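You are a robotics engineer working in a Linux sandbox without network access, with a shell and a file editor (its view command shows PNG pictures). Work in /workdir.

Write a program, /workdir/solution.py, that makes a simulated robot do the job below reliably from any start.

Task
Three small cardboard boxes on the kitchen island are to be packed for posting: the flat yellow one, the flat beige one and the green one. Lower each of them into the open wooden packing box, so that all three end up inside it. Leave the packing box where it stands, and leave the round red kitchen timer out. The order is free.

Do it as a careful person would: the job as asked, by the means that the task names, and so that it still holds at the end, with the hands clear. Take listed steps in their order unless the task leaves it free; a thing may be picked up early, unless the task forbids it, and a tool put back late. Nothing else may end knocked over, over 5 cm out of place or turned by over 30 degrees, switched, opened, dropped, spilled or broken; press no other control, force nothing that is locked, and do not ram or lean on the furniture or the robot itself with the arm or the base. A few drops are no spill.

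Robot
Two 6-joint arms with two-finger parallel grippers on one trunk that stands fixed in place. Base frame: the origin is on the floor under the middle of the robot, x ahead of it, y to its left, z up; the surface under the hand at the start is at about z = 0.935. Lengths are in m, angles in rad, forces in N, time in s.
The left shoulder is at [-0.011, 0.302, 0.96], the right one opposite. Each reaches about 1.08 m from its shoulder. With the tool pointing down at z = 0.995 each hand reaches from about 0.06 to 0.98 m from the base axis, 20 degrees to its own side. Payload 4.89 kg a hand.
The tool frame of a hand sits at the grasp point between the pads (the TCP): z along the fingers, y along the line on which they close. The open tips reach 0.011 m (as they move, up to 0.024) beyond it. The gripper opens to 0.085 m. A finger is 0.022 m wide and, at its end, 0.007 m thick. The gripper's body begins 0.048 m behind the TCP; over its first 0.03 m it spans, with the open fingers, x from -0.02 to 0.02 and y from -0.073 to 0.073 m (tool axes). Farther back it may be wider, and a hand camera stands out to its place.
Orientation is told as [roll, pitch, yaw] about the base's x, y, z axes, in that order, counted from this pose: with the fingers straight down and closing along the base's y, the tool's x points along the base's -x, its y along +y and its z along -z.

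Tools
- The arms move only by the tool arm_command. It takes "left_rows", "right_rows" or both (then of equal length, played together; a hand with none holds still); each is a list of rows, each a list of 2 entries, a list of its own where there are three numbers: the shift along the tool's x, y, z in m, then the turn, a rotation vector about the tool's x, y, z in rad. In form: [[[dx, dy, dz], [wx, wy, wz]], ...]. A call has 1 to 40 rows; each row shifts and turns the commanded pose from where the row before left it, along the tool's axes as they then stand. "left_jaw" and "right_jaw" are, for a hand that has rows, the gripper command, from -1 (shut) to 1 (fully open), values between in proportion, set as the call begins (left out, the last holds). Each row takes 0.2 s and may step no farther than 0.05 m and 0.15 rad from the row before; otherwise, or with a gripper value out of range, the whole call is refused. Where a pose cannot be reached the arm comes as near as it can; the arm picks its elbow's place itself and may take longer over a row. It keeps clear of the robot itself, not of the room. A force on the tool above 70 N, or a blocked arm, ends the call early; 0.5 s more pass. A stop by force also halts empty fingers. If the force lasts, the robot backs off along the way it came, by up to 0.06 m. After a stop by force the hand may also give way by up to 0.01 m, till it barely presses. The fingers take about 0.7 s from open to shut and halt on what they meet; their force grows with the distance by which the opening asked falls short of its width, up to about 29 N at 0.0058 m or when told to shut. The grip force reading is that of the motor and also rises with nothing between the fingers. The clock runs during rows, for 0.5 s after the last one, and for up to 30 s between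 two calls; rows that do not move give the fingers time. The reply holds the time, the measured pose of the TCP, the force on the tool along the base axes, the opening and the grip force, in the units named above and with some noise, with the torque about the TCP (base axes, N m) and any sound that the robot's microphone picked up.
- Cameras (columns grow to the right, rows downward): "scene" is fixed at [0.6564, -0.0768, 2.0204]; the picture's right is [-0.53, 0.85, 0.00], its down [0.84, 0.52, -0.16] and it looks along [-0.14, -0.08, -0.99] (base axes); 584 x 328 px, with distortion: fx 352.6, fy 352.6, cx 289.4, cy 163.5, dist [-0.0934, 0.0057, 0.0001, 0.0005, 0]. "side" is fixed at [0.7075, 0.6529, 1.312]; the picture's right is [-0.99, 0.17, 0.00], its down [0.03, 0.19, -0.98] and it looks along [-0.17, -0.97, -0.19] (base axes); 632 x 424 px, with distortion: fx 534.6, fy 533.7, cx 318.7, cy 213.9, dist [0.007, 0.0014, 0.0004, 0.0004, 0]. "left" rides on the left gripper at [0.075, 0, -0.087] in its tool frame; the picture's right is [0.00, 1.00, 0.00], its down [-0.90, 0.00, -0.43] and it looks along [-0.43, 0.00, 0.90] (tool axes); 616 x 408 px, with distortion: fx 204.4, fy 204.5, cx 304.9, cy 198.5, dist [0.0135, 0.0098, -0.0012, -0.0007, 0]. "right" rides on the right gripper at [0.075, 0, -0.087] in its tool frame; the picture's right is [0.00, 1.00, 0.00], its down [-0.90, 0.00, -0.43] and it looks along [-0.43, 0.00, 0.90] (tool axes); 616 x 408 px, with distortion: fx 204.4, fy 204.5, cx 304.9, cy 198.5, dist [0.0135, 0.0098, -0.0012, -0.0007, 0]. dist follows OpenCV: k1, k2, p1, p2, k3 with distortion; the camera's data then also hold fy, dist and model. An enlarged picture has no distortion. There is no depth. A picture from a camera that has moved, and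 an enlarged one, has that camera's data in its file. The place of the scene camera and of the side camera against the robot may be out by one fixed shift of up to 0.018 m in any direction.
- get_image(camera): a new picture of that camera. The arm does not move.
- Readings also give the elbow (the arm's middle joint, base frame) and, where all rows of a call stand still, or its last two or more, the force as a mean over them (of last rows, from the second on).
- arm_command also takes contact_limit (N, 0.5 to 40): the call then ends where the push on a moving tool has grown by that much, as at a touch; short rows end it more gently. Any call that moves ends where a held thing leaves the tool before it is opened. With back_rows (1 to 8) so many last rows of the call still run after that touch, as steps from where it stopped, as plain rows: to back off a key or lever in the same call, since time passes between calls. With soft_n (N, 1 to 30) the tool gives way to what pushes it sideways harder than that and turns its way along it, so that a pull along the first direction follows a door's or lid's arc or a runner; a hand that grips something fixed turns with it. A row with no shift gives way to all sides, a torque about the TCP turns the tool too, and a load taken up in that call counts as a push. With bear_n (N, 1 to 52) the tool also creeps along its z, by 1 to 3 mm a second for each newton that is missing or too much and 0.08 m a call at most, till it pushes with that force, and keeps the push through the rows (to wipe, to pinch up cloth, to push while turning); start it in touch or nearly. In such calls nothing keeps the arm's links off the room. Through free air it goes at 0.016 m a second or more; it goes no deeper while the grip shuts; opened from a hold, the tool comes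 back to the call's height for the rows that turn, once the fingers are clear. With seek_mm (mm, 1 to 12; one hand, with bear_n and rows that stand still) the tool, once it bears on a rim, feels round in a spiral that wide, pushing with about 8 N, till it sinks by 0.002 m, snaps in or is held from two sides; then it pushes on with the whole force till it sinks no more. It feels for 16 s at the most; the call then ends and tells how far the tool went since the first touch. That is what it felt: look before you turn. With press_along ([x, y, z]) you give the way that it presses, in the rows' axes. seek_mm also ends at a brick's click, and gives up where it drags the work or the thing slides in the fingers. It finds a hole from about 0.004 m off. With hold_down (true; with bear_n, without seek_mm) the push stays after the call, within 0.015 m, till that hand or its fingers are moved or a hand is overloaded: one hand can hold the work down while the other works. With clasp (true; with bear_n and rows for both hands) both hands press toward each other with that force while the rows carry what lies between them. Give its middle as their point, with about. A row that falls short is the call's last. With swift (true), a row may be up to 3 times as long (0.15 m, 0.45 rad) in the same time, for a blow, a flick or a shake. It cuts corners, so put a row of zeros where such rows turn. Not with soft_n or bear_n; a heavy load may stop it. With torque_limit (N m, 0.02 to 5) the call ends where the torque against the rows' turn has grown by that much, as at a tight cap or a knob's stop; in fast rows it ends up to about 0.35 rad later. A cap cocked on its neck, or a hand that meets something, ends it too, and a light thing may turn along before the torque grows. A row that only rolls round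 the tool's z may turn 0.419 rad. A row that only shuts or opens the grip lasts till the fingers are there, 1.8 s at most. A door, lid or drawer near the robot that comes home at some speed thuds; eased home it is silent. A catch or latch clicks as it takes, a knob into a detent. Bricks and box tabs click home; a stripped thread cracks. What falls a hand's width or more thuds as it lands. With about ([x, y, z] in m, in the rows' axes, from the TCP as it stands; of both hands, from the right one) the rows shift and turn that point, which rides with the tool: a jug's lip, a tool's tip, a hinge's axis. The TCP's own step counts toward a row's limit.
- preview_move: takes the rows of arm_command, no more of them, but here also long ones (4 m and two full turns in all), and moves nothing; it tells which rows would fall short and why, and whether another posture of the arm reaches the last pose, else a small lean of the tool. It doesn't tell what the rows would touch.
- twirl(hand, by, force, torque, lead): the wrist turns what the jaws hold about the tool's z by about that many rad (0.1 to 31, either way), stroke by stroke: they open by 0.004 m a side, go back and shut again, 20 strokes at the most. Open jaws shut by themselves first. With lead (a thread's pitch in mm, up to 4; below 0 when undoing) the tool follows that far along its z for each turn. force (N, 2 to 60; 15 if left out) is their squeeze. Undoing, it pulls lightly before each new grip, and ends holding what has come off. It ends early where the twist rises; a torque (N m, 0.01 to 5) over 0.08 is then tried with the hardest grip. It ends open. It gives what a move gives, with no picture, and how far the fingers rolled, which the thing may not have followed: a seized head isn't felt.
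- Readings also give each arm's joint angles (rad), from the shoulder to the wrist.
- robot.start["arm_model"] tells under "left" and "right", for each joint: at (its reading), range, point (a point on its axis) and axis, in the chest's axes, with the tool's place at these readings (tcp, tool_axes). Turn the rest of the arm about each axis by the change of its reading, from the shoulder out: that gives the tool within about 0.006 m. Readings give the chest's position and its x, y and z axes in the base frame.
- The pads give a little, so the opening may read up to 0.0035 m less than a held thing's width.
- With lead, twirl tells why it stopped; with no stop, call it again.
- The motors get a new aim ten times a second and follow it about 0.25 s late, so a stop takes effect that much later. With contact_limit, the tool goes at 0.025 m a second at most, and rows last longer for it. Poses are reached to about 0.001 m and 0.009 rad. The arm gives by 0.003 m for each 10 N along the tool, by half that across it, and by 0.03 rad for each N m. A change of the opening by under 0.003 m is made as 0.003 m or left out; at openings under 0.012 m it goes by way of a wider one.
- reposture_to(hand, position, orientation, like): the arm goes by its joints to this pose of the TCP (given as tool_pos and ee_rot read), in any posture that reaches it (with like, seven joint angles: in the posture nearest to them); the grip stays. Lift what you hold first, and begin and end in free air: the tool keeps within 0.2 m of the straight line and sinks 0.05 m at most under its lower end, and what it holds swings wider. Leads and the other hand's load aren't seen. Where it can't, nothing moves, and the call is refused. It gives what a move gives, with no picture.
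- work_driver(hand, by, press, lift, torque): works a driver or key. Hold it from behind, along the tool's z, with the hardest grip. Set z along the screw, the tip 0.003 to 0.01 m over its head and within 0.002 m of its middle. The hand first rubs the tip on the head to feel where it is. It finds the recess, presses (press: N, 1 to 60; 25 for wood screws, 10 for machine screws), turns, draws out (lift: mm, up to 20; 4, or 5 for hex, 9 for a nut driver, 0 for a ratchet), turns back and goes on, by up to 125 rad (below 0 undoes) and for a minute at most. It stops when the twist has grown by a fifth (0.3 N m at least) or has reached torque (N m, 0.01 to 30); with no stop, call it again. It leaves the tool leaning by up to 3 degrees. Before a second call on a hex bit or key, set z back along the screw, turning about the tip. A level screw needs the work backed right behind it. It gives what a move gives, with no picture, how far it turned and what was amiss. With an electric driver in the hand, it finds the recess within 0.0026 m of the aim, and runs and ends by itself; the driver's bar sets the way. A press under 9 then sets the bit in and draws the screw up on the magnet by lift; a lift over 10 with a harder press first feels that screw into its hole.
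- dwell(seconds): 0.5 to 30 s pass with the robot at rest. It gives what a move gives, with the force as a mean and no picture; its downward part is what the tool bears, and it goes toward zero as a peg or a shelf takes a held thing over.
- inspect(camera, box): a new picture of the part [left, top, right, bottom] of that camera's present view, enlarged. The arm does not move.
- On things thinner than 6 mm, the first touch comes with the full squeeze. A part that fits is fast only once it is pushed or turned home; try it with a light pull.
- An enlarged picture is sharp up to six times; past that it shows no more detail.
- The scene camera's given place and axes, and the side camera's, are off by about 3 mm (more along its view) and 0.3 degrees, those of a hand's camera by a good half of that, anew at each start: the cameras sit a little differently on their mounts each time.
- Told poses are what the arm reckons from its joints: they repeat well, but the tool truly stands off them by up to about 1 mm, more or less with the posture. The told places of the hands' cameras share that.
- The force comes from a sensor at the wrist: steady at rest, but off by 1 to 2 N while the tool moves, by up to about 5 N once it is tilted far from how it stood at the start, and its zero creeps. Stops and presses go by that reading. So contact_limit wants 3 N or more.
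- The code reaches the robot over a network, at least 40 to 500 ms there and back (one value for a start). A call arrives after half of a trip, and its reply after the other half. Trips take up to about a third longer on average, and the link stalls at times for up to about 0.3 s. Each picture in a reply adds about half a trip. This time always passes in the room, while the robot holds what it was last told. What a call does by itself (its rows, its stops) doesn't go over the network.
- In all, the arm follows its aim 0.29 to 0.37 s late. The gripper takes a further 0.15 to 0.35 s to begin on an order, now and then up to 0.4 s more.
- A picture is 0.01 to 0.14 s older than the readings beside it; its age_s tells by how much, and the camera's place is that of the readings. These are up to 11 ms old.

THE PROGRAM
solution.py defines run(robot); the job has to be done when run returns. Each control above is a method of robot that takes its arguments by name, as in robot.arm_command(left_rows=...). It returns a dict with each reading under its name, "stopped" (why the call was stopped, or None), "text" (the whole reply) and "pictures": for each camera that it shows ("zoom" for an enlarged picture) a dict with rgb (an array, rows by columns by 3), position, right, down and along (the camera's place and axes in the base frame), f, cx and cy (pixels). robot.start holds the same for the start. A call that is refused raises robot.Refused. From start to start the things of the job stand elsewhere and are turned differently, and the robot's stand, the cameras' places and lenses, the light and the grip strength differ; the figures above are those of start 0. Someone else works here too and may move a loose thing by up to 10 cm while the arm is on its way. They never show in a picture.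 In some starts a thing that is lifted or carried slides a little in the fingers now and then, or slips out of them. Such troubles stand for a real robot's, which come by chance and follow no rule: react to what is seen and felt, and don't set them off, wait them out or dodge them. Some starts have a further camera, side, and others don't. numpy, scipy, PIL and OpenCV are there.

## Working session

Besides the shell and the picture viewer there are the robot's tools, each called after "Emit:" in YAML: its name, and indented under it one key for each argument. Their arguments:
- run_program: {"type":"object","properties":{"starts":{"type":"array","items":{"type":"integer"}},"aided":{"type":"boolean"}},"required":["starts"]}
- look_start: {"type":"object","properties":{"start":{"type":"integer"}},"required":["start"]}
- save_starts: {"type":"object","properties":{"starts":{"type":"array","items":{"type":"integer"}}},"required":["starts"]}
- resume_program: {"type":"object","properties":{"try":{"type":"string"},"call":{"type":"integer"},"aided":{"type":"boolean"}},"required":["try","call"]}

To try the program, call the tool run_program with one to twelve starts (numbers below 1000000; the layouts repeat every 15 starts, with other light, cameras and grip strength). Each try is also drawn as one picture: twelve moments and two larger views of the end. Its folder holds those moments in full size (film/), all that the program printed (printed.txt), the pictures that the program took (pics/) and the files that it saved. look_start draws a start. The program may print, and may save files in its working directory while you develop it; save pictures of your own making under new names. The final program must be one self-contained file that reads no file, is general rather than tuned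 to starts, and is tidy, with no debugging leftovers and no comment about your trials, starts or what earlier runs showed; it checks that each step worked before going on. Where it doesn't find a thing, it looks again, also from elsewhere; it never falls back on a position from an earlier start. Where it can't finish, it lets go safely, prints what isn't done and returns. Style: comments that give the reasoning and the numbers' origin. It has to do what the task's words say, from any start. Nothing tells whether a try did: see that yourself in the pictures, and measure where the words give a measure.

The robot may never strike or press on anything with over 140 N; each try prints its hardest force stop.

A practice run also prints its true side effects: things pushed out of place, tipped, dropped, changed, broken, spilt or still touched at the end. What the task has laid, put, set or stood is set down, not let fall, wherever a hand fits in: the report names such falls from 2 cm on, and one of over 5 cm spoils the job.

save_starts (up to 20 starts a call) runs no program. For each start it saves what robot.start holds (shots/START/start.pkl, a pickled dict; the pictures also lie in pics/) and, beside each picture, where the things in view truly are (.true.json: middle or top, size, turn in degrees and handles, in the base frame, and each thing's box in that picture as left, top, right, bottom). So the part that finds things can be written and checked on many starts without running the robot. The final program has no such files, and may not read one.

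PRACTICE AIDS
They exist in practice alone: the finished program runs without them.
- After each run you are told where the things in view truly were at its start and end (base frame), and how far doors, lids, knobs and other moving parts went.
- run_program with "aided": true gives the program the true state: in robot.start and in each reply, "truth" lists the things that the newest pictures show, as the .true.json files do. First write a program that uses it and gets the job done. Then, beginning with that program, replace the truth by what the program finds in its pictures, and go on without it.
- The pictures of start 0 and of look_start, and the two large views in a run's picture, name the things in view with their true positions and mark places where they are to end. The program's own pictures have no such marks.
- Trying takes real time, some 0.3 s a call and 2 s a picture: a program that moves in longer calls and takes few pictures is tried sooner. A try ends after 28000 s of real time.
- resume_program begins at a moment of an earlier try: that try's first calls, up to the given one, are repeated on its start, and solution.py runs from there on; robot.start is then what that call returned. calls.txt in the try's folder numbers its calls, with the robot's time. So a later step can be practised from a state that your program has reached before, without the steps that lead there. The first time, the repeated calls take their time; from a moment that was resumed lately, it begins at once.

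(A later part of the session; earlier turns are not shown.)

```bash
cd /workdir && cat build.sh && wc -l src/*.py dev/*.py && cat src/0_head.py src/a_geom.py src/b_see.py
```

```text
#!/bin/bash
# build.sh [extra dev files]: assembles solution.py
cd /workdir; cat src/0_head.py src/[a-f]_*.py "$@" > solution.py; python3 -c "import ast;ast.parse(open('/workdir/solution.py').read())"; wc -l solution.py
     7 src/0_head.py
   259 src/a_geom.py
   290 src/b_see.py
   278 src/c_plan.py
    97 src/d_hands.py
   132 src/e_eyes.py
   192 src/f_job.py
  1248 dev/_cat.py
    56 dev/aided_eyes.py
    27 dev/base.py
    32 dev/colours.py
    26 dev/data.py
    13 dev/draw.py
    18 dev/grip.py
    46 dev/logger.py
    12 dev/sheet.py
    10 dev/summ.py
    12 dev/tcrate.py
    32 dev/teyes.py
    21 dev/tfalse.py
    24 dev/tglobal.py
    26 dev/theld.py
    20 dev/tplan.py
    24 dev/truthw.py
    21 dev/tscene.py
    13 dev/tsize.py
     1 dev/verbose.py
  2937 total
"""Pack the yellow, the beige and the green carton into the wooden packing box.

The scene camera finds the things roughly, the hand cameras exactly. Each carton
is gripped lightly from above, carried over the packing box (the "crate"),
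lowered till it is felt to rest, and seen to lie inside. After any setback the
hand is emptied safely, the carton is looked for again and a new plan is made.
"""
import itertools
from dataclasses import dataclass

import cv2
import numpy as np
from scipy import ndimage
from scipy.spatial.transform import Rotation

# ---------------------------------------------------------------------------
# The things (m). Sizes are the things' own; all places come from pictures.
# ---------------------------------------------------------------------------
TABLE = 0.935                      # height of the island's top, from the task
SIZE = {
    "yellow": np.array([0.060, 0.084, 0.022]),
    "beige": np.array([0.060, 0.084, 0.022]),
    "green": np.array([0.088, 0.024, 0.072]),
    "crate": np.array([0.200, 0.120, 0.100]),    # the packing box, outside
    "timer": np.array([0.072, 0.072, 0.062]),    # round its 0.062 m body, with a margin
}
CARTONS = ("yellow", "beige", "green")
WALL = 0.010                       # thickness of the crate's walls and floor
RIM = TABLE + SIZE["crate"][2]
HANDS = ("left", "right")

EX, EY, EZ = np.eye(3)
DOWN = np.diag([-1.0, 1.0, -1.0])  # tool axes at roll = pitch = yaw = 0
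CORNERS = np.array(list(itertools.product((-0.5, 0.5), repeat=3)))


class Setback(Exception):
    """A step did not come out as planned: let go safely, look again, replan."""


# ---------------------------------------------------------------------------
# Geometry. A pose is a 4 x 4 matrix; solids are (poses, half sizes) of boxes.
# ---------------------------------------------------------------------------
def turn(rotvec):
    return Rotation.from_rotvec(rotvec).as_matrix()


def pose(axes=np.eye(3), place=(0.0, 0.0, 0.0)):
    axes, place = np.asarray(axes), np.asarray(place)
    out = np.zeros(np.broadcast_shapes(axes.shape[:-2], place.shape[:-1]) + (4, 4))
    out[..., :3, :3], out[..., :3, 3], out[..., 3, 3] = axes, place, 1.0
    return out


def shifted(T, by):
    return pose(place=by) @ T


def turned(T, rotvec, about):
    axes = turn(rotvec)
    return pose(axes, about - axes @ about) @ T


def apply(T, points):
    return points @ np.swapaxes(T[..., :3, :3], -1, -2) + T[..., None, :3, 3]


def unit(v):
    return v / np.maximum(np.linalg.norm(v, axis=-1, keepdims=True), 1e-9)


def wrap(angle):
    return (angle + np.pi) % (2 * np.pi) - np.pi


def corners(name, T):
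    return apply(T, CORNERS * SIZE[name])


def top(name, T):
    return corners(name, T)[:, 2].max()


def foot(name, T):
    return corners(name, T)[:, 2].min()


def covers(name, T, point):
    """Whether a point lies straight over or under a thing's middle section."""
    return (np.abs((np.r_[point[:2], T[2, 3]] - T[:3, 3]) @ T[:3, :3]) < SIZE[name] / 2).all()


def distance(name, a, b):
    """How far a thing's corners lie from their places in the other pose."""
    return np.linalg.norm(corners(name, a)[:, None] - corners(name, b), axis=-1).min(1).max()


def up_axis(T):
    """Index and upward direction of the thing's most nearly vertical axis."""
    k = int(np.argmax(np.abs(T[2, :3])))
    return k, T[:3, k] * np.sign(T[2, k])


def levelled(T):
    """The pose turned about its middle till its up axis is vertical."""
    up = up_axis(T)[1]
    return turned(T, unit(np.cross(up, EZ)) * np.arccos(min(up[2], 1.0)), T[:3, 3])


def spans(*boxes):
    """Solids from (x0, x1, y0, y1, z0, z1) extents."""
    b = np.array(boxes, float).reshape(-1, 3, 2)
    return pose(place=b.mean(2)), np.abs(b[..., 1] - b[..., 0]) / 2


def placed(T, solids):
    """The solids as carried by one pose or by each of several poses."""
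    T = np.reshape(T, (-1, 1, 4, 4))
    return (T @ solids[0]).reshape(-1, 4, 4), np.tile(solids[1], (len(T), 1))


def joined(*solids):
    return (np.concatenate([np.zeros((0, 4, 4))] + [s[0] for s in solids]),
            np.concatenate([np.zeros((0, 3))] + [s[1] for s in solids]))


def solids_of(name, T):
    if name != "crate":
        return placed(T, (pose()[None], SIZE[name][None] / 2))
    x, y, z = SIZE[name] / 2
    walls = [(s * x, s * (x - WALL), -y, y, -z, z) for s in (-1, 1)]
    walls += [(-x, x, s * y, s * (y - WALL), -z, z) for s in (-1, 1)]
    return placed(T, spans(*walls))


def clearance(a, b, enough=0.05):
    """Least gap between two sets of solids (separating axes; < 0 is overlap)."""
    (Ta, ha), (Tb, hb) = a, b
    apart = Ta[:, None, :3, 3] - Tb[None, :, :3, 3]
    reach = [(np.abs(T[:, :3, :3]) @ h[..., None])[..., 0] for T, h in (a, b)]
    i, j = np.nonzero((np.abs(apart) - reach[0][:, None] - reach[1]).max(-1) < enough)
    if not len(i):
        return enough
    A, B = Ta[i, :3, :3], Tb[j, :3, :3]
    rows_a, rows_b = A.swapaxes(1, 2), B.swapaxes(1, 2)
    mixed = np.cross(rows_a[:, :, None], rows_b[:, None]).reshape(-1, 9, 3)
    axes = unit(np.concatenate([rows_a, rows_b, mixed], 1))
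    gap = (np.abs(axes @ apart[i, j, :, None]) - np.abs(axes @ A) @ ha[i, :, None]
           - np.abs(axes @ B) @ hb[j, :, None])
    return min(enough, float(gap.max(1).min()))


def lowest(solids):
    T, half = solids
    return float((T[:, 2, 3] - (np.abs(T[:, 2, :3]) * half).sum(1)).min())


# ---------------------------------------------------------------------------
# The robot's shape and reach.
# ---------------------------------------------------------------------------
FULL_OPEN = 0.085


def tip_reach(width):
    """How far the tips stand beyond the TCP. The fingers swing on 0.0575 m
    links, which gives the task's 0.011 m when open and 0.024 m near shut."""
    return np.sqrt(0.0575 ** 2 - (0.037 - (FULL_OPEN - width) / 2) ** 2) - 0.033


def gripper(width):
    """The hand in its tool frame: the task's figures, filled in with measures
    from side views of the gripper."""
    w, tip = width / 2, tip_reach(width)
    knuckle = max(w + 0.032, 0.069)
    return spans(
        *[(-0.011, 0.011, s * w, s * (w + 0.007), tip - 0.038, tip) for s in (-1, 1)],
        *[(-0.009, 0.009, s * w, s * (w + 0.014), tip - 0.045, tip - 0.006) for s in (-1, 1)],
        (-0.015, 0.015, -knuckle, knuckle, -0.095, tip - 0.044),    # linkage
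        (-0.020, 0.020, -0.043, 0.043, -0.104, -0.048),             # palm
        (-0.040, 0.040, -0.040, 0.040, -0.300, -0.103),             # body and wrist
        (-0.056, -0.030, -0.020, 0.020, -0.122, -0.084),            # block at its back
        (0.062, 0.101, -0.016, 0.016, -0.130, -0.084))              # camera


class Arm:
    """Closed-form kinematics of one arm, elbow up, from the robot's arm model."""
    MIN_BEND = 0.25     # rad; a straighter elbow gains only 6 mm and steers badly
    MAX_ROLL = 2.90     # rad; the wrist's range is 3.05

    def __init__(self, start, hand):
        model = start["arm_model"][hand]
        p = np.array(model["point"]) + start["chest position"]
        across = np.array(model["axis"][1])
        self.base = p[0]
        self.upper_offset, self.fore_offset, self.wrist_offset = (p[[1, 3, 5]] - p[0]) @ across
        self.upper = np.linalg.norm(np.cross(p[3] - p[1], across))
        self.fore = np.linalg.norm(p[4] - p[3])
        self.wrist = np.linalg.norm(np.cross(p[6] - p[5], model["axis"][6]))
        self.tool = (np.array(model["tcp"]) - model["point"][5]) @ np.array(model["tool_axes"])[2]
        self.span = np.sqrt(self.upper ** 2 + self.fore ** 2
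                            + 2 * self.upper * self.fore * np.cos(self.MIN_BEND))

    def _solve(self, T):
        x, z = T[..., :3, 0], T[..., :3, 2]
        centre = T[..., :3, 3] - self.tool * z - self.base
        radius = np.maximum(np.hypot(centre[..., 0], centre[..., 1]), 0.14)
        pan = np.arctan2(centre[..., 1], centre[..., 0]) - np.arcsin(self.wrist_offset / radius)
        across = np.stack([-np.sin(pan), np.cos(pan), 0 * pan], -1)
        link = unit(np.cross(z, across))
        wrist = centre - self.wrist_offset * across - self.wrist * link
        roll = np.arctan2((np.cross(x, link) * z).sum(-1), -(x * link).sum(-1))
        return pan, across, link, wrist, roll

    def pan(self, T):
        return self._solve(T)[0]

    def stretch(self, T):
        """Shoulder to wrist distance as a share of the longest allowed."""
        return np.linalg.norm(self._solve(T)[3], axis=-1) / self.span

    def reaches(self, T):
        return (self.stretch(T) <= 1) & (np.abs(self._solve(T)[4]) <= self.MAX_ROLL)

    def leaning(self, T, about, most=0.8):
        """T, leaned outward about a point by as little as brings it in reach
        (the tool then adds its own length to the arm's), or None."""
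        outward = unit((about - self.base) * (1, 1, 0))
        tries = turned(T, np.arange(0, most + 1e-6, 0.01)[:, None] * np.cross(outward, EZ), about)
        fit = np.nonzero(self.stretch(tries) <= 1)[0]
        return tries[fit[0]] if len(fit) and self.reaches(tries[fit[0]]) else None

    def links(self, T):
        """Boxes round upper arm, forearm and wrist for an array of tool poses."""
        _, across, link, wrist, _ = self._solve(T)
        d = np.linalg.norm(wrist, axis=-1, keepdims=True)
        along = (d ** 2 + self.upper ** 2 - self.fore ** 2) / (2 * d)
        elbow = (wrist * along + np.cross(wrist, across)
                 * np.sqrt(np.maximum(self.upper ** 2 - along ** 2, 0))) / d
        out = []
        for a, b, offset, radius, half_width in (
                (0 * elbow, elbow, self.upper_offset, 0.055, 0.06),
                (elbow, wrist, self.fore_offset, 0.045, 0.06),
                (wrist, wrist + self.wrist * link, self.wrist_offset / 2, 0.045, 0.115)):
            x = unit(b - a)
            middle = self.base + (a + b) / 2 + offset * across
            half = [np.linalg.norm(b[0] - a[0]) / 2 + radius, half_width, radius]
            out.append((pose(np.stack([x, across, np.cross(x, across)], -1), middle),
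                        np.tile(half, (len(T), 1))))
        return joined(*out)

    def between(self, a, b, step=0.02, swing=0.1):
        """Poses from a to b along the straight line. Yaw and lean change evenly,
        and yaw goes the way round that the wrist's range allows."""
        ends = []
        for T in (a, b):
            z = T[:3, 2]
            lean = unit(np.cross(-EZ, z)) * np.arccos(np.clip(-z[2], -1, 1))
            x = turn(-lean) @ T[:3, 0]
            pan = self.pan(T)
            ends.append(np.r_[T[:3, 3], lean, pan + wrap(np.arctan2(-x[1], -x[0]) - pan)])
        change = ends[1] - ends[0]
        n = int(max(np.linalg.norm(change[:3]) / step, np.linalg.norm(change[3:]) / swing)) + 1
        v = ends[0] + np.arange(1, n + 1)[:, None] / n * change
        return pose(turn(v[:, 3:6]) @ turn(v[:, 6:] * EZ) @ DOWN, v[:, :3])




# ---------------------------------------------------------------------------
# Seeing: a thing is found by laying its outline over a picture and shifting it
# till its edges lie on contrast and its faces on the right colours.
# ---------------------------------------------------------------------------
LABEL = (0.053, 0.040)                  # the white label on a flat carton's front (+z)
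ROUNDED = {"green": (0.005, 0.002, 0.002),      # rounded edges make these two
           "crate": (0.001, 0.001, 0.002)}      # look so much smaller than they are
PAINTS = {"yellow": ("yellow", "yellow label"), "beige": ("beige", "beige label"),
          "green": ("lid", "flank", "panel"), "crate": ("crate",)}
AREA = ((0.28, 1.20), (-0.72, 0.66))    # x and y range that is searched: all an arm can get to
CELL = 0.004                            # grid of the search maps, about a scene-camera pixel


def ramp(value, zero, one):
    return np.clip((value - zero) / (one - zero), 0, 1)


def closed(image, pixels):
    """The image with gaps narrower than this filled."""
    return cv2.morphologyEx(image, cv2.MORPH_CLOSE, np.ones((int(pixels) | 1,) * 2))


def paint(name, axis, point):
    """Index into PAINTS[name] of what a carton shows at a point of a face."""
    if name == "green":
        return 2 - axis
    return int(axis == 2 and point[2] > 0 and abs(point[1]) < LABEL[1] / 2)


def outline(name):
    """Sample points on a thing's edges (with direction and the two faces that
    meet there) and on its faces (with the normal and the paint)."""
    half, edges, faces = (SIZE[name] - ROUNDED.get(name, 0)) / 2, [], []

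    def edge(a, b, face_1, face_2):
        n = max(2, round(np.linalg.norm(b - a) / 0.010))
        edges.extend((a + (b - a) * (i + 0.5) / n, unit(b - a), face_1, face_2) for i in range(n))

    def frame(x, y):
        ring = np.array([(x, y, half[2]), (-x, y, half[2]), (-x, -y, half[2]), (x, -y, half[2])])
        for a, b in zip(ring, np.roll(ring, 1, 0)):
            edge(a, b, EZ, EZ)

    for k, s, t in itertools.product(range(3), (-1, 1), (-1, 1)):
        along, first, second = np.roll(np.eye(3), -k, 0)
        middle = (s * first + t * second) * half
        edge(middle - along * half, middle + along * half, s * first, t * second)
    if name == "crate":
        inner = len(edges)
        frame(*(half[:2] - WALL))
        faces = [(p + np.sign(p) * (1 - np.abs(d)) * (WALL / 2, WALL / 2, 0), EZ, 0)
                 for p, d, _, _ in edges[inner:]]
    else:
        if name != "green":
            frame(LABEL[0] / 2, LABEL[1] / 2)
        for k, s in itertools.product(range(3), (-1, 1)):
            grid = [np.linspace(-0.78, 0.78, 5) * h if h > 0.02 else [0.0] for h in half]
            grid[k] = [s * half[k]]
            faces += [(p, s * np.eye(3)[k], paint(name, k, p)) for p in itertools.product(*grid)]
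    return [np.array(column) for column in (*zip(*edges), *zip(*faces))]


OUTLINE = {name: outline(name) for name in PAINTS}


def sample(image, uv):
    """The image at these places (column, row); zero outside it."""
    flat = uv.reshape(-1, uv.shape[-2], 2).astype(np.float32)
    return cv2.remap(image, flat, None, cv2.INTER_LINEAR).reshape(uv.shape[:-1] + image.shape[2:])


class View:
    """One picture, undistorted, with its colours taken relative to the island's
    wood, which cancels the camera's exposure and colour cast."""

    def __init__(self, picture, tool=None, width=None):
        self.place = np.array(picture["position"], float)
        self.axes = np.array([picture[k] for k in ("right", "down", "along")], float)
        self.f = np.array([picture["f"], picture.get("fy", picture["f"])])
        self.centre = np.array([picture["cx"], picture["cy"]])
        matrix = np.array([[self.f[0], 0, self.centre[0]], [0, self.f[1], self.centre[1]], [0, 0, 1]])
        rgba = np.dstack([picture["rgb"], np.ones(picture["rgb"].shape[:2])]).astype(np.float32)
        rgba = cv2.undistort(rgba, matrix, np.asarray(picture.get("dist", np.zeros(5)), float))
        # Logarithms make shade a matter of the third channel alone; the added 8
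        # keeps the grain of dark parts from turning into colour.
        red, green, blue = np.moveaxis(np.log(cv2.GaussianBlur(rgba[..., :3], (0, 0), 0.6) + 8), -1, 0)
        tint = np.dstack([red - green, green - blue, (red + green + blue) / 3])
        wood = (tint[..., 0] > 0.2) & (np.abs(tint[..., 1] - 0.6) < 0.35) & (tint[..., 2] > 3.8)
        self.tint = tint - (np.median(tint[wood], 0) if wood.any() else tint.mean((0, 1)))
        self.colour = self._colours()
        self._blurred = {}
        v, u = np.mgrid[:len(red), :len(red[0])]
        self.rays = (np.dstack([(u - self.centre[0]) / self.f[0], (v - self.centre[1]) / self.f[1],
                                np.ones(u.shape)]) @ self.axes).astype(np.float32)
        self.screen = np.where(rgba[..., 3] > 0.99, 9, 0).astype(np.float32)
        if tool is not None:
            # The linkage's box is mostly air, so it hides only what looks dark.
            parts = placed(tool, gripper(width))
            dark = cv2.dilate((self.tint[..., 2] < -0.6).astype(np.uint8), np.ones((5, 5))) > 0
            self.screen = np.where(dark, self.depth([p[:7] for p in parts]), self.depth([p[:4] for p in parts]))

    def _colours(self):
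        """Per pixel, 0 to 1, how well it suits each colour. Against the wood, in
        (log R/G, log G/B, log brightness), the things typically read: yellow
        (-.22, .46, .2), green (-.74, .10, -.3), beige (-.24, -.19, .35), the
        crate's rim (-.20, -.10, .35), labels (-.31, -.40, .5), red above .6.
        The wood itself scatters by about 0.1."""
        r, g, light = np.moveaxis(self.tint, -1, 0)
        lit = ramp(light, -1.6, -1.2)
        pale = ramp(r, -0.04, -0.16) * ramp(r, -0.50, -0.40) * ramp(g, 0.20, 0.08) * ramp(g, -0.48, -0.36)
        vivid = ramp(g - r, 0.22, 0.42) * lit
        label = ramp(r, -0.12, -0.22) * ramp(g, -0.18, -0.30) * ramp(light, -0.3, 0.1)
        # The green carton has lettering (closed over here) and glare on it, its
        # flanks turn olive in light off the wood, and its end panels are pale.
        green = closed(vivid * ramp(r, -0.35, -0.50), 15)
        olive = closed(vivid * ramp(r + 0.3 * light, -0.25, -0.40), 15)
        lid = np.maximum(green, 0.6 * ramp(r, -0.20, -0.30) * ramp(light, 0.1, 0.3))
        # The flat cartons' labels look alike; one with yellow on both sides of it
        # (0.055 m spans a label, not a carton) is the yellow carton's.
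        yellow = vivid * ramp(g, 0.10, 0.25) * ramp(r, -0.55, -0.40)
        amid_yellow = closed(yellow, 0.055 * self.f[0] / max(self.place[2] - TABLE - 0.025, 0.08))
        return {
            "yellow": yellow,
            "yellow label": label,
            "beige": pale * ramp(g, 0.02, -0.10) * ramp(light, -0.7, -0.2) * (1 - amid_yellow),
            "beige label": label * (1 - amid_yellow),
            "green": green,
            "lid": lid,
            "flank": np.maximum(lid, olive),
            "panel": np.maximum(label, 0.6) * (1 - green),
            "crate": pale * ramp(light, -0.15, 0.15),
            "timer": ramp(r, 0.40, 0.60) * lit,
            "wood": ramp(np.abs(r), 0.30, 0.22) * ramp(np.abs(g), 0.35, 0.25) * ramp(light, -1.0, -0.7)}

    def project(self, points):
        p = (points - self.place) @ self.axes.T
        depth = np.maximum(p[..., 2], 1e-3)
        return p[..., :2] / depth[..., None] * self.f + self.centre, depth

    def slide(self, point, height):
        """The point moved along its line of sight to another height."""
        return self.place + (point - self.place) * (self.place[2] - height) / (self.place[2] - point[2])

    def depth(self, solids):
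        """Per pixel, the depth at which the solids or the own hand block the view."""
        out = self.screen.copy()
        for T, half in zip(*solids):
            uv, depth = self.project(apply(T, CORNERS * 2 * half))
            if depth.max() < 0.01:
                continue
            (u0, v0), (u1, v1) = np.clip([uv.min(0), uv.max(0) + 2], 0, 9999).astype(int)
            rays = self.rays[v0:v1, u0:u1] @ T[:3, :3] + 1e-9
            eye = (self.place - T[:3, 3]) @ T[:3, :3]
            a, b = (-half - eye) / rays, (half - eye) / rays
            near, far = np.minimum(a, b).max(-1), np.maximum(a, b).min(-1)
            hit = (near < far) & (near > 0)
            out[v0:v1, u0:u1][hit] = np.minimum(out[v0:v1, u0:u1][hit], near[hit])
        return out

    def plan_view(self, image, height):
        """The image as a map of the level plane at this height (rows x, columns y)."""
        x, y = np.mgrid[AREA[0][0]:AREA[0][1]:CELL, AREA[1][0]:AREA[1][1]:CELL]
        uv, depth = self.project(np.dstack([x, y, np.full(x.shape, height)]))
        return sample(image.astype(np.float32), uv) * (sample(self.screen, uv) > depth)

    def rate(self, name, poses, screen, slack):
        """For each pose: how well its edges and its colours fit (1 at best) and the
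        share of its near side that is in sight. Edges count within the slack (m)."""
        points, along, face_1, face_2, spots, normals, paints = OUTLINE[name]
        eye = (self.place - poses[:, :3, 3])[:, None] @ poses[:, :3, :3]
        front_1, front_2 = (((eye - points) * face).sum(-1) > 0 for face in (face_1, face_2))
        near = front_1 | front_2
        uv, depth = self.project(apply(poses, points))
        outward = unit(self.project(apply(poses, points + 0.001 * along))[0] - uv)[..., ::-1] * (1, -1)
        outward *= np.sign((outward * (uv - self.project(poses[:, None, :3, 3])[0])).sum(-1, keepdims=True))
        reach = float(np.clip(round(slack * self.f[0] / np.median(depth)), 1, 6))
        if reach not in self._blurred:
            # Colour counts more than brightness: shadows have edges too.
            self._blurred[reach] = cv2.GaussianBlur(self.tint * np.float32((3, 2, 1)), (0, 0), 0.5 * reach)
        sides = [uv + s * reach * outward for s in (-1, 1)]
        contrast = np.linalg.norm(np.subtract(*[sample(self._blurred[reach], s) for s in sides]), axis=-1)
        seen = near & (np.minimum(*[sample(screen, s) for s in sides]) > depth - 0.006)
        edges = (seen * contrast / (contrast + 0.3)).sum(1) / (seen.sum(1) + 3)

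        # A carton's colour has to fill its outline, and to end there.
        contour = seen & (front_1 != front_2) & (name != "crate")
        spill = (contour * sample(self.colour[name], uv + (reach + 2) * outward)).sum(1) / (contour.sum(1) + 1)
        facing = np.maximum((unit(eye - spots) * normals).sum(-1), 0)
        uv, depth = self.project(apply(poses, spots))
        facing *= sample(screen, uv) > depth - 0.006
        match = np.choose(paints, [sample(self.colour[key], uv) for key in PAINTS[name]])
        colours = (facing * match).sum(1) / (facing.sum(1) + 1) - spill
        return edges, colours, seen.sum(1) / np.maximum(near.sum(1), 1)


@dataclass
class Fit:
    pose: np.ndarray
    score: float
    edges: float
    colours: float
    in_sight: float


ON_A_LEVEL = np.eye(6)[[0, 1, 5]]       # freedoms (shift, turn) of a thing that rests on a level


def nudged(name, poses, freedoms, offsets):
    """Each pose moved by each combination of the offsets (m) along the freedoms.
    Turns are scaled so that they move the corners by about as much."""
    poses = np.reshape(poses, (-1, 1, 4, 4))
    steps = np.array(list(itertools.product(offsets, repeat=len(freedoms)))) @ freedoms
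    spins = turn(steps[:, 3:] / np.linalg.norm(SIZE[name]) * 2)
    return pose(spins @ poses[..., :3, :3], poses[..., :3, 3] + steps[:, :3]).reshape(-1, 4, 4)


def fit(views, name, guesses, freedoms, hiding, anchor=None):
    """The best pose near any of the guesses: a coarse to fine pattern search that
    carries several candidates, since parallel edges make false peaks."""
    screens = [view.depth(hiding) for view in views]

    def rate(poses, slack):
        parts = [np.mean([view.rate(name, chunk, screen, slack) for view, screen in zip(views, screens)], 0)
                 for chunk in np.array_split(poses, len(poses) // 2000 + 1)]
        edges, colours, in_sight = np.concatenate(parts, 1)
        # What is mostly hidden must not win by having little to disagree with.
        score = (edges + 0.5 * colours) * ramp(in_sight, -0.6, 0.6)
        if anchor is not None:
            # A true shift of 0.01 m gains some 0.25; a look-alike pose gains 0.05.
            score -= 8 * np.linalg.norm(corners(name, poses) - corners(name, anchor), axis=-1).max(-1)
        return score, edges, colours, in_sight

    poses = guesses
    for slack, keep in ((0.004, 12), (0.004, 6), (0.002, 4), (0.002, 3), (0.001, 2), (0.001, 1), (0.0005, 1)):
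        best = []
        for k in np.argsort(-rate(poses, slack)[0])[:300]:
            if len(best) < keep and all(distance(name, poses[k], T) > 1.5 * slack for T in best):
                best.append(poses[k])
        poses = nudged(name, best, freedoms, (0, -slack, slack))
    rating = np.array(rate(poses, 0.001))
    k = int(np.argmax(rating[0]))
    return Fit(poses[k], *rating[:, k])


def peaks(image, count, floor):
    """Places (x, y) and grid cells of a plan view's highest local maxima."""
    cells = np.argwhere((image == ndimage.maximum_filter(image, 11)) & (image > floor))
    cells = cells[np.argsort(-image[tuple(cells.T)])[:count]]
    return [(np.array([AREA[0][0], AREA[1][0]]) + CELL * cell, tuple(cell)) for cell in cells]


def crate_guesses(view):
    """Poses at which a pale frame of the rim's size stands out of its surroundings."""
    r, _, light = np.moveaxis(view.tint, -1, 0)
    pale = view.plan_view(view.colour["crate"] + np.clip(light - 2 * r, -0.5, 0.8), RIM)
    x, y = np.mgrid[-34:35, -34:35] * CELL
    yaws, replies = np.radians(np.arange(0, 180, 5)), []
    for yaw in yaws:
        out = np.maximum(np.abs(x * np.cos(yaw) + y * np.sin(yaw)) - SIZE["crate"][0] / 2,
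                         np.abs(y * np.cos(yaw) - x * np.sin(yaw)) - SIZE["crate"][1] / 2) + WALL / 2
        rim, beside = np.abs(out) < WALL / 2, np.abs(np.abs(out) - 1.3 * WALL) < WALL / 2
        replies.append(cv2.filter2D(pale, -1, rim / rim.sum() - beside / beside.sum()))
    found = [pose(turn(EZ * yaws[np.argmax(np.array(replies)[:, cell[0], cell[1]])]), (*xy, (TABLE + RIM) / 2))
             for xy, cell in peaks(np.max(replies, 0), 3, 0.05)]
    return [nudged("crate", T, ON_A_LEVEL, (-0.004, 0, 0.004)) for T in found]


def patches(view, name, height, count=3, floor=0.08):
    """Points, on the plane at this height, of carton-sized patches of a thing's colour."""
    patch = view.plan_view(view.colour[name], height)
    if name == "beige":
        patch += 1.5 * view.plan_view(view.colour["beige label"], height)
    elif name == "yellow":
        patch = closed(patch, 0.055 / CELL)
    patch = cv2.GaussianBlur(patch, (0, 0), 0.018 / CELL) - cv2.GaussianBlur(patch, (0, 0), 0.045 / CELL)
    if name == "beige":
        # Pale things abound off the island; this one lies amid wood.
        patch *= ramp(cv2.GaussianBlur(view.plan_view(view.colour["wood"], height), (0, 0), 0.05 / CELL), 0.1, 0.4)
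    return [np.r_[xy, height] for xy, _ in peaks(patch, count, floor)]


def resting_guesses(view, name, point, floor):
    """A carton on a floor, on each of its faces and at all yaws, round a line of sight."""
    faces = [np.roll(np.eye(3), k, 0) for k in range(3)] + [turn(np.pi * EX)] * (name != "green")
    return np.concatenate([
        nudged(name, pose(turn(np.radians(np.arange(0, 180, 10))[:, None] * EZ) @ axes,
                          view.slide(point, floor + np.abs(axes[2]) @ SIZE[name] / 2)),
               ON_A_LEVEL[:2], np.arange(-0.015, 0.0151, 0.006)) for axes in faces])
```

```bash
cd /workdir && cat src/c_plan.py src/d_hands.py
```

```text
# ---------------------------------------------------------------------------
# Planning: how to take a carton and where to set it down.
# ---------------------------------------------------------------------------
GRIP_DEPTH = 0.020      # of the pads over a carton's side; deeper, and the knuckles
#                         would meet the rim when an upright carton is set down
TIP_GAP = 0.004         # tips above the surface: four times the arm's error
OPEN_ROOM = 0.018       # extra opening on the way to a carton
LET_GO_ROOM = 0.008     # extra opening that frees it
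MIN_GAP = 0.003         # least planned gap: hand camera (2 mm) plus arm (1 mm)
GOOD_GAP = 0.008        # more than this earns a plan nothing
OVER = 0.020            # a carried carton passes this far over the rim
LAST_RESORT = 3.0       # a cost above that of any ordinary plan


@dataclass
class Grasp:
    name: str
    hand: str
    width: float        # of the carton between the pads
    opening: float      # of the jaws on the way down
    way: np.ndarray     # tool poses from above the carton down to the grip
    held: np.ndarray    # pose of the carton in the tool frame, once gripped
    cost: float
    square: bool        # the pads lie parallel to the carton's faces


@dataclass
class Placing:
    rest: np.ndarray    # pose of the carton once it is set down
    way: np.ndarray     # tool poses from above the spot down to it
    cost: float


def tightness(gap):
    """Cost of a narrow gap, in the planner's unit: one radian of lean."""
    return 150 * max(GOOD_GAP - gap, 0)


def detour(a, b):
    """Cost of getting from one tool pose to over another. It rises steeply at first,
    so that a millimetre's change in a picture does not make the hand swing round."""
    apart = np.linalg.norm((a - b)[:3, :3]) + 10 * np.linalg.norm((a - b)[:2, 3])
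    return 0.3 * min(apart / 2, 1) + 0.02 * apart


def is_over_crate(things, T):
    return "crate" in things and covers("crate", things["crate"], T[:3, 3])


def is_packed(things, name):
    """Wholly within the walls and under the rim, give or take the 4 mm to which
    a carton's corners are known."""
    if name not in things or "crate" not in things:
        return False
    local = apply(np.linalg.inv(things["crate"]), corners(name, things[name]))
    return bool((np.abs(local) <= SIZE["crate"] / 2 - (WALL, WALL, 0) + 0.004).all())


def lies_flat(name, T):
    return SIZE[name][up_axis(T)[0]] < 0.03


def squared(held):
    """An in-hand pose as the pads force it: centred, and parallel to them."""
    k = int(np.argmax(np.abs(held[1, :3])))
    axis = held[:3, k] * np.sign(held[1, k])
    held = turned(held, unit(np.cross(axis, EY)) * np.arccos(min(axis[1], 1.0)), held[:3, 3])
    return shifted(held, -held[1, 3] * EY)


class Planner:
    def __init__(self, hands, things):
        self.hands, self.arms, self.things = hands, hands.arms, things

    def obstacles(self, but=None):
        return joined(*[solids_of(n, T) for n, T in self.things.items() if n != but])

    def gap(self, hand, way, widths, obstacles, load=None):
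        """Least gap of arm, hand and load to the obstacles along the way."""
        links = self.arms[hand].links(way)
        parts = joined(*[placed(way, gripper(w)) for w in widths])
        if lowest(parts) < TABLE + TIP_GAP / 2:
            return -1.0
        if load is not None:
            parts = joined(parts, placed(way, load))
        # The links' boxes are rough, and no sensor feels them: 0.01 m more.
        return min(clearance(parts, obstacles), clearance(links, obstacles) - 0.01)

    def rise(self, hand, tool, about, heights, along=EZ):
        """Tool poses at these heights over a pose, each leaned into reach."""
        way = [self.arms[hand].leaning(shifted(tool, along * h), about + along * h) for h in heights]
        return None if any(T is None for T in way) else np.array(way)

    def grips(self, name, T):
        """All grips from above as (cost, tool pose, width, square), best first.
        Pitching about the closing line keeps the pads flat on the carton and is
        cheap; rolling makes the carton tip as the jaws shut, so it is dear."""
        size, (k, up) = SIZE[name], up_axis(T)
        depth = min(GRIP_DEPTH, size[k] - TIP_GAP)
        out = []
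        for g in range(3):
            if g == k or size[g] > FULL_OPEN - 0.010:
                continue
            length = size[3 - k - g]
            for sign, pitch, roll, slide in itertools.product(
                    (1, -1), np.radians((0, 8, -8, 16, -16, 24, -24, 32, -32, 40, -40)),
                    np.radians((0, 5, -5, 10, -10)), (0, 0.15, -0.15, 0.3, -0.3)):
                y = sign * T[:3, g]
                x = np.cross(up, y)
                axes = turn(x * roll) @ turn(y * pitch) @ np.stack([x, y, -up], 1)
                # The lowest corner of the two tips goes to the grip's depth.
                sag = 0.011 * abs(np.sin(pitch)) + (size[g] / 2 + 0.007) * abs(np.sin(roll))
                tips = (T[:3, 3] + up * (size[k] / 2 - depth + sag)
                        + x * (slide * length + 0.006 * axes[:, 2] @ x))
                cost = abs(pitch) + 6 * abs(roll) + 1.5 * abs(slide) + 2 * size[g]
                out.append((cost, pose(axes, tips - axes[:, 2] * tip_reach(size[g])), size[g], roll == 0))
        return sorted(out, key=lambda grip: grip[0])

    def grasps(self, name, hand, T=None, most=12):
        """The best few grips that this hand can get to."""
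        T = self.things[name] if T is None else T
        arm, here, obstacles = self.arms[hand], self.hands.tool(hand), self.obstacles(but=name)
        grips = self.grips(name, T)
        tools = np.array([grip[1] for grip in grips])
        grips = [(cost + 0.3 * stretch + detour(here, tool), tool, width, square)
                 for (cost, tool, width, square), stretch, ok in zip(grips, arm.stretch(tools), arm.reaches(tools))
                 if ok]
        found = []
        for cost, tool, width, square in sorted(grips, key=lambda grip: grip[0]):
            if len(found) >= most and cost > found[most - 1].cost:
                break
            opening = min(width + OPEN_ROOM, FULL_OPEN)
            if self.gap(hand, tool[None], (width,), obstacles) < MIN_GAP:
                continue
            for along in (EZ, -tool[:3, 2] / -tool[2, 2]):
                way = self.rise(hand, tool, tool[:3, 3], (0.10, 0.07, 0.035, 0.015, 0), along)
                if way is None:
                    continue
                gap = self.gap(hand, way, (width, opening), obstacles)
                if gap >= MIN_GAP:
                    cost += tightness(gap)
                    found.append(Grasp(name, hand, width, opening, way,
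                                       squared(np.linalg.inv(tool) @ T), cost, square))
                    found.sort(key=lambda grasp: grasp.cost)
                    break
        return found[:most]

    def placing(self, grasp, held, rest, start, cost=0.0):
        """The way down to a resting pose, from where the carton's foot is at the
        height start. Where the reach asks for it the carton leans; at the end by
        no more than lets it settle on the same face."""
        name, hand = grasp.name, grasp.hand
        tool, floor = rest @ np.linalg.inv(held), foot(name, rest)
        heights = np.linspace(start, floor, 8)
        way = self.rise(hand, tool, rest[:3, 3], heights - floor)
        if way is None:
            return None
        leans = Rotation.from_matrix(way[:, :3, :3] @ tool[:3, :3].T).magnitude()
        if leans[-1] > 0.17:
            return None
        for T, height in zip(way, heights):
            T[2, 3] += height - foot(name, T @ held)
        beside = joined(*[solids_of(n, T) for n, T in self.things.items()
                          if n != name and top(n, T) > floor + 0.003])
        gap = min(self.gap(hand, way, (grasp.width,), beside, solids_of(name, held)),
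                  self.gap(hand, way, (grasp.width + LET_GO_ROOM,), beside))
        if gap < MIN_GAP:
            return None
        return Placing(rest, way, cost + tightness(gap) + 3 * leans[-1] + leans[0])

    def resting(self, name, held, yaw, xy, floor):
        """Pose of a held carton set level on a floor, the pads closing along yaw."""
        k = int(np.argmax(np.abs(held[2, :3])))
        own_y, own_up = held[1, :3].round(), -np.sign(held[2, k]) * np.eye(3)[k]
        y = np.array([np.cos(yaw), np.sin(yaw), 0])
        axes = np.stack([np.cross(y, EZ), y, EZ], 1) @ np.stack([np.cross(own_y, own_up), own_y, own_up])
        return pose(axes, (*xy, floor + SIZE[name][k] / 2))

    def packing(self, grasp, held, tool):
        """The best way to set a held carton into the crate, coming from a tool
        pose; or None.

        The hand is 0.14 m wide, so it only gets deep into the crate lengthwise
        and near the middle. Flat cartons are therefore stacked in the middle,
        and upright ones, held above the rim, go beside the stack."""
        name, crate = grasp.name, self.things["crate"]
        heading = np.arctan2(crate[1, 0], crate[0, 0])
        bases = [None] + [n for n in CARTONS if n != name and is_packed(self.things, n)]
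        spots = []
        for base, yaw, x in itertools.product(bases, (heading, heading + np.pi), np.arange(-0.06, 0.0601, 0.003)):
            floor = top(base, self.things[base]) if base else TABLE + WALL
            rest = self.resting(name, held, yaw, crate[:2, 3] + x * crate[:2, 0], floor)
            cost = 10 * abs(x) if lies_flat(name, rest) else 5 * abs(abs(x) - 0.05)
            if base:
                # Beyond 0.018 m off its base's middle a carton may tip over the
                # edge and sink by the base's height: only if nothing else fits.
                off = np.linalg.norm((rest - self.things[base])[:2, 3])
                cost = 30 * off if off < 0.018 else LAST_RESORT + 100 * (floor - TABLE - WALL) + cost
            if top(name, rest) < RIM:
                spots.append((cost + detour(tool, rest @ np.linalg.inv(held)), rest))
        best = None
        for cost, rest in sorted(spots, key=lambda spot: spot[0]):
            if best and cost >= best.cost:
                break
            option = self.placing(grasp, held, rest, RIM + OVER, cost)
            if option and (best is None or option.cost < best.cost):
                best = option
        return best

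    def carriage(self, grasp, held, goal):
        """The way from where the hand is to a tool pose: straight up, then across
        with the carton's foot kept over the rim however the hand turns."""
        arm, here = self.arms[grasp.hand], self.hands.tool(grasp.hand)

        def raised(T):
            for _ in range(2):      # the lean for reach dips a corner again
                lack = RIM + OVER - foot(grasp.name, T @ held)
                T = self.hands.above(grasp.hand, T, T[2, 3] + lack)
            return T

        return [raised(T) for T in (here, *arm.between(raised(here), raised(goal), 0.029))] + [goal]

    def direct(self, name, T=None, hands=HANDS, most=12):
        """The best grasp from which the carton can go straight into the crate."""
        best, known = None, {}
        for hand in hands:
            for grasp in self.grasps(name, hand, T, most):
                if not grasp.square or best and grasp.cost + 0.3 >= best[0]:     # 0.3: the least detour
                    continue
                key = (hand, np.abs(grasp.held).round(3).tobytes(),
                       np.sign(np.round(grasp.held[0, :3] @ grasp.held[2, :3].round(), 2)),
                       np.sign(grasp.held[0, 3].round(3)))
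                if key not in known:
                    known[key] = self.packing(grasp, grasp.held, grasp.way[0])
                if known[key] and (best is None or grasp.cost + known[key].cost < best[0]):
                    best = (grasp.cost + known[key].cost, grasp, known[key])
        return best

    def staging(self, name, is_bare):
        """A grasp, and a free spot on the island from which a second, upright
        grasp can pack the carton: for one that lies too far out or too near the
        crate for a good grip, or that only the wrong hand reaches."""
        T = levelled(self.things[name])
        _, tool, width, _ = self.grips(name, T)[0]
        plain = squared(np.linalg.inv(tool) @ T)
        packers = [hand for hand in HANDS
                   if self.packing(Grasp(name, hand, width, width, None, plain, 0, True), plain, tool)]
        grasps = sorted((g for hand in HANDS for g in self.grasps(name, hand, most=2)), key=lambda g: g.cost)
        spots = [np.array(xy) for xy in itertools.product(np.arange(0.40, 0.90, 0.025),
                                                          np.arange(-0.35, 0.351, 0.025))]
        # Short way there and short way on to the crate; 0.09 m round the spot
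        # is room for the hand at any yaw.
        spots.sort(key=lambda xy: np.linalg.norm(xy - T[:2, 3])
                   + 0.5 * np.linalg.norm(xy - self.things["crate"][:2, 3]))
        obstacles = self.obstacles(but=name)
        for grasp, xy in itertools.product(grasps, spots):
            upright = pose(DOWN, (*xy, TABLE + 0.06))
            takers = [hand for hand in packers if self.arms[hand].stretch(upright) < 0.97]
            if (not takers or not is_bare(xy)
                    or clearance(spans((xy[0], xy[0], xy[1], xy[1], TABLE, RIM)), obstacles, 0.2) < 0.10):
                continue
            for rest in self.stagings(grasp, grasp.held, xy):
                if self.direct(name, rest.rest, takers, most=1):
                    return grasp, rest
        return None

    def stagings(self, grasp, held, xy):
        """Ways to set a held carton down on a spot, the smallest turn first."""
        yaw = np.arctan2(grasp.way[-1][1, 1], grasp.way[-1][0, 1])
        for by in np.radians((0, 30, -30, 60, -60, 90, -90)):
            option = self.placing(grasp, held, self.resting(grasp.name, held, yaw + by, xy, TABLE),
                                  TABLE + 0.03)
            if option and option.cost < 0.3:
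                yield option




# ---------------------------------------------------------------------------
# Moving the robot.
# ---------------------------------------------------------------------------
CRUISE = RIM + 0.075    # TCP height at which a leaning, empty hand clears the rim
PARK = {"left": (0.33, 0.62, 1.25), "right": (0.33, -0.62, 1.25)}   # beside the island's work area
TOUCH = 5.0             # N; well above the force sensor's 1 to 2 N of error in motion
BUMP = 8.0              # N; the same for longer moves, in which a changing lean adds to that


class Hands:
    def __init__(self, robot):
        self.robot, self.now = robot, robot.start
        self.arms = {hand: Arm(robot.start, hand) for hand in HANDS}

    def tool(self, hand):
        axes = Rotation.from_euler("xyz", self.now[hand + "_ee_rot"]).as_matrix()
        return pose(axes @ DOWN, self.now[hand + "_tool_pos"])

    def width(self, hand):
        return self.now[hand + "_width"]

    def squeeze(self, hand):
        return self.now[hand + "_finger_force"]

    def is_holding(self, hand):
        return self.squeeze(hand) > 1.5     # N; empty jaws read 0.2 at most

    def is_at(self, hand, T, within):
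        """Whether a hand-sized box round the TCP lies this close to its place in T."""
        return np.linalg.norm(apply(self.tool(hand) - T, 0.06 * CORNERS), axis=-1).max() < within

    def is_parked(self, hand):
        return np.linalg.norm(self.tool(hand)[:3, 3] - PARK[hand]) < 0.02

    def route(self, hand, way, step=0.04, swing=0.13):
        """Closely spaced poses from the present one through the given ones."""
        arm, poses = self.arms[hand], [self.tool(hand)]
        for goal in way:
            for T in arm.between(poses[-1], goal, step, swing):
                leaned = T if arm.stretch(T) <= 1.004 else arm.leaning(T, T[:3, 3])
                poses.append(T if leaned is None else leaned)
        return poses

    def follow(self, hand, way, step=0.04, swing=0.13, **options):
        """Move through the poses. Returns why the robot stopped short, or None."""
        poses, rows = self.route(hand, way, step, swing), []
        for a, b in zip(poses, poses[1:]):
            change = np.linalg.inv(a) @ b
            shift, spin = change[:3, 3], Rotation.from_matrix(change[:3, :3]).as_rotvec()
            # A lean added for reach can take a row past its 0.05 m or 0.15 rad.
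            n = int(max(np.linalg.norm(shift) / 0.049, np.linalg.norm(spin) / 0.149)) + 1
            rows += [[(turn(-spin * i / n) @ shift / n).tolist(), (spin / n).tolist()] for i in range(n)]
        for first in range(0, len(rows), 40):
            self.now = self.robot.arm_command(**{hand + "_rows": rows[first:first + 40]}, **options)
            if self.now["stopped"]:
                return self.now["stopped"]
        return None

    def move(self, hand, way, **options):
        """Like follow, for a move that must get to its end."""
        stopped = self.follow(hand, way, **options)
        if stopped:
            raise Setback(stopped)
        if np.linalg.norm(self.tool(hand)[:3, 3] - way[-1][:3, 3]) > 0.01:
            raise Setback(f"the {hand} hand fell short of its goal")

    def jaws(self, hand, width):
        """Drive the jaws to an opening, and wait till they are there."""
        self.now = self.robot.arm_command(**{hand + "_rows": [[[0, 0, 0], [0, 0, 0]]] * 3,
                                             hand + "_jaw": self.jaw_value(width)})

    @staticmethod
    def jaw_value(width):
        return float(np.clip(2 * width / FULL_OPEN - 1, -1, 1))

    def above(self, hand, T, height=CRUISE):
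        """The pose raised to at least this height, and leaned into reach."""
        T = shifted(T, EZ * max(height - T[2, 3], 0))
        leaned = self.arms[hand].leaning(T, T[:3, 3])
        return T if leaned is None else leaned

    def rise(self, hand):
        here = self.tool(hand)
        if here[2, 3] < CRUISE - 0.005:
            self.move(hand, [self.above(hand, here)])

    def travel(self, hand, goal, opening=FULL_OPEN):
        """Take an empty hand up, and over everything, to a pose at cruising height."""
        self.rise(hand)
        self.move(hand, [goal], **{hand + "_jaw": self.jaw_value(opening)})

    def park(self, but=None):
        for hand in HANDS:
            if hand != but and not self.is_parked(hand):
                self.travel(hand, pose(DOWN, PARK[hand]))
```

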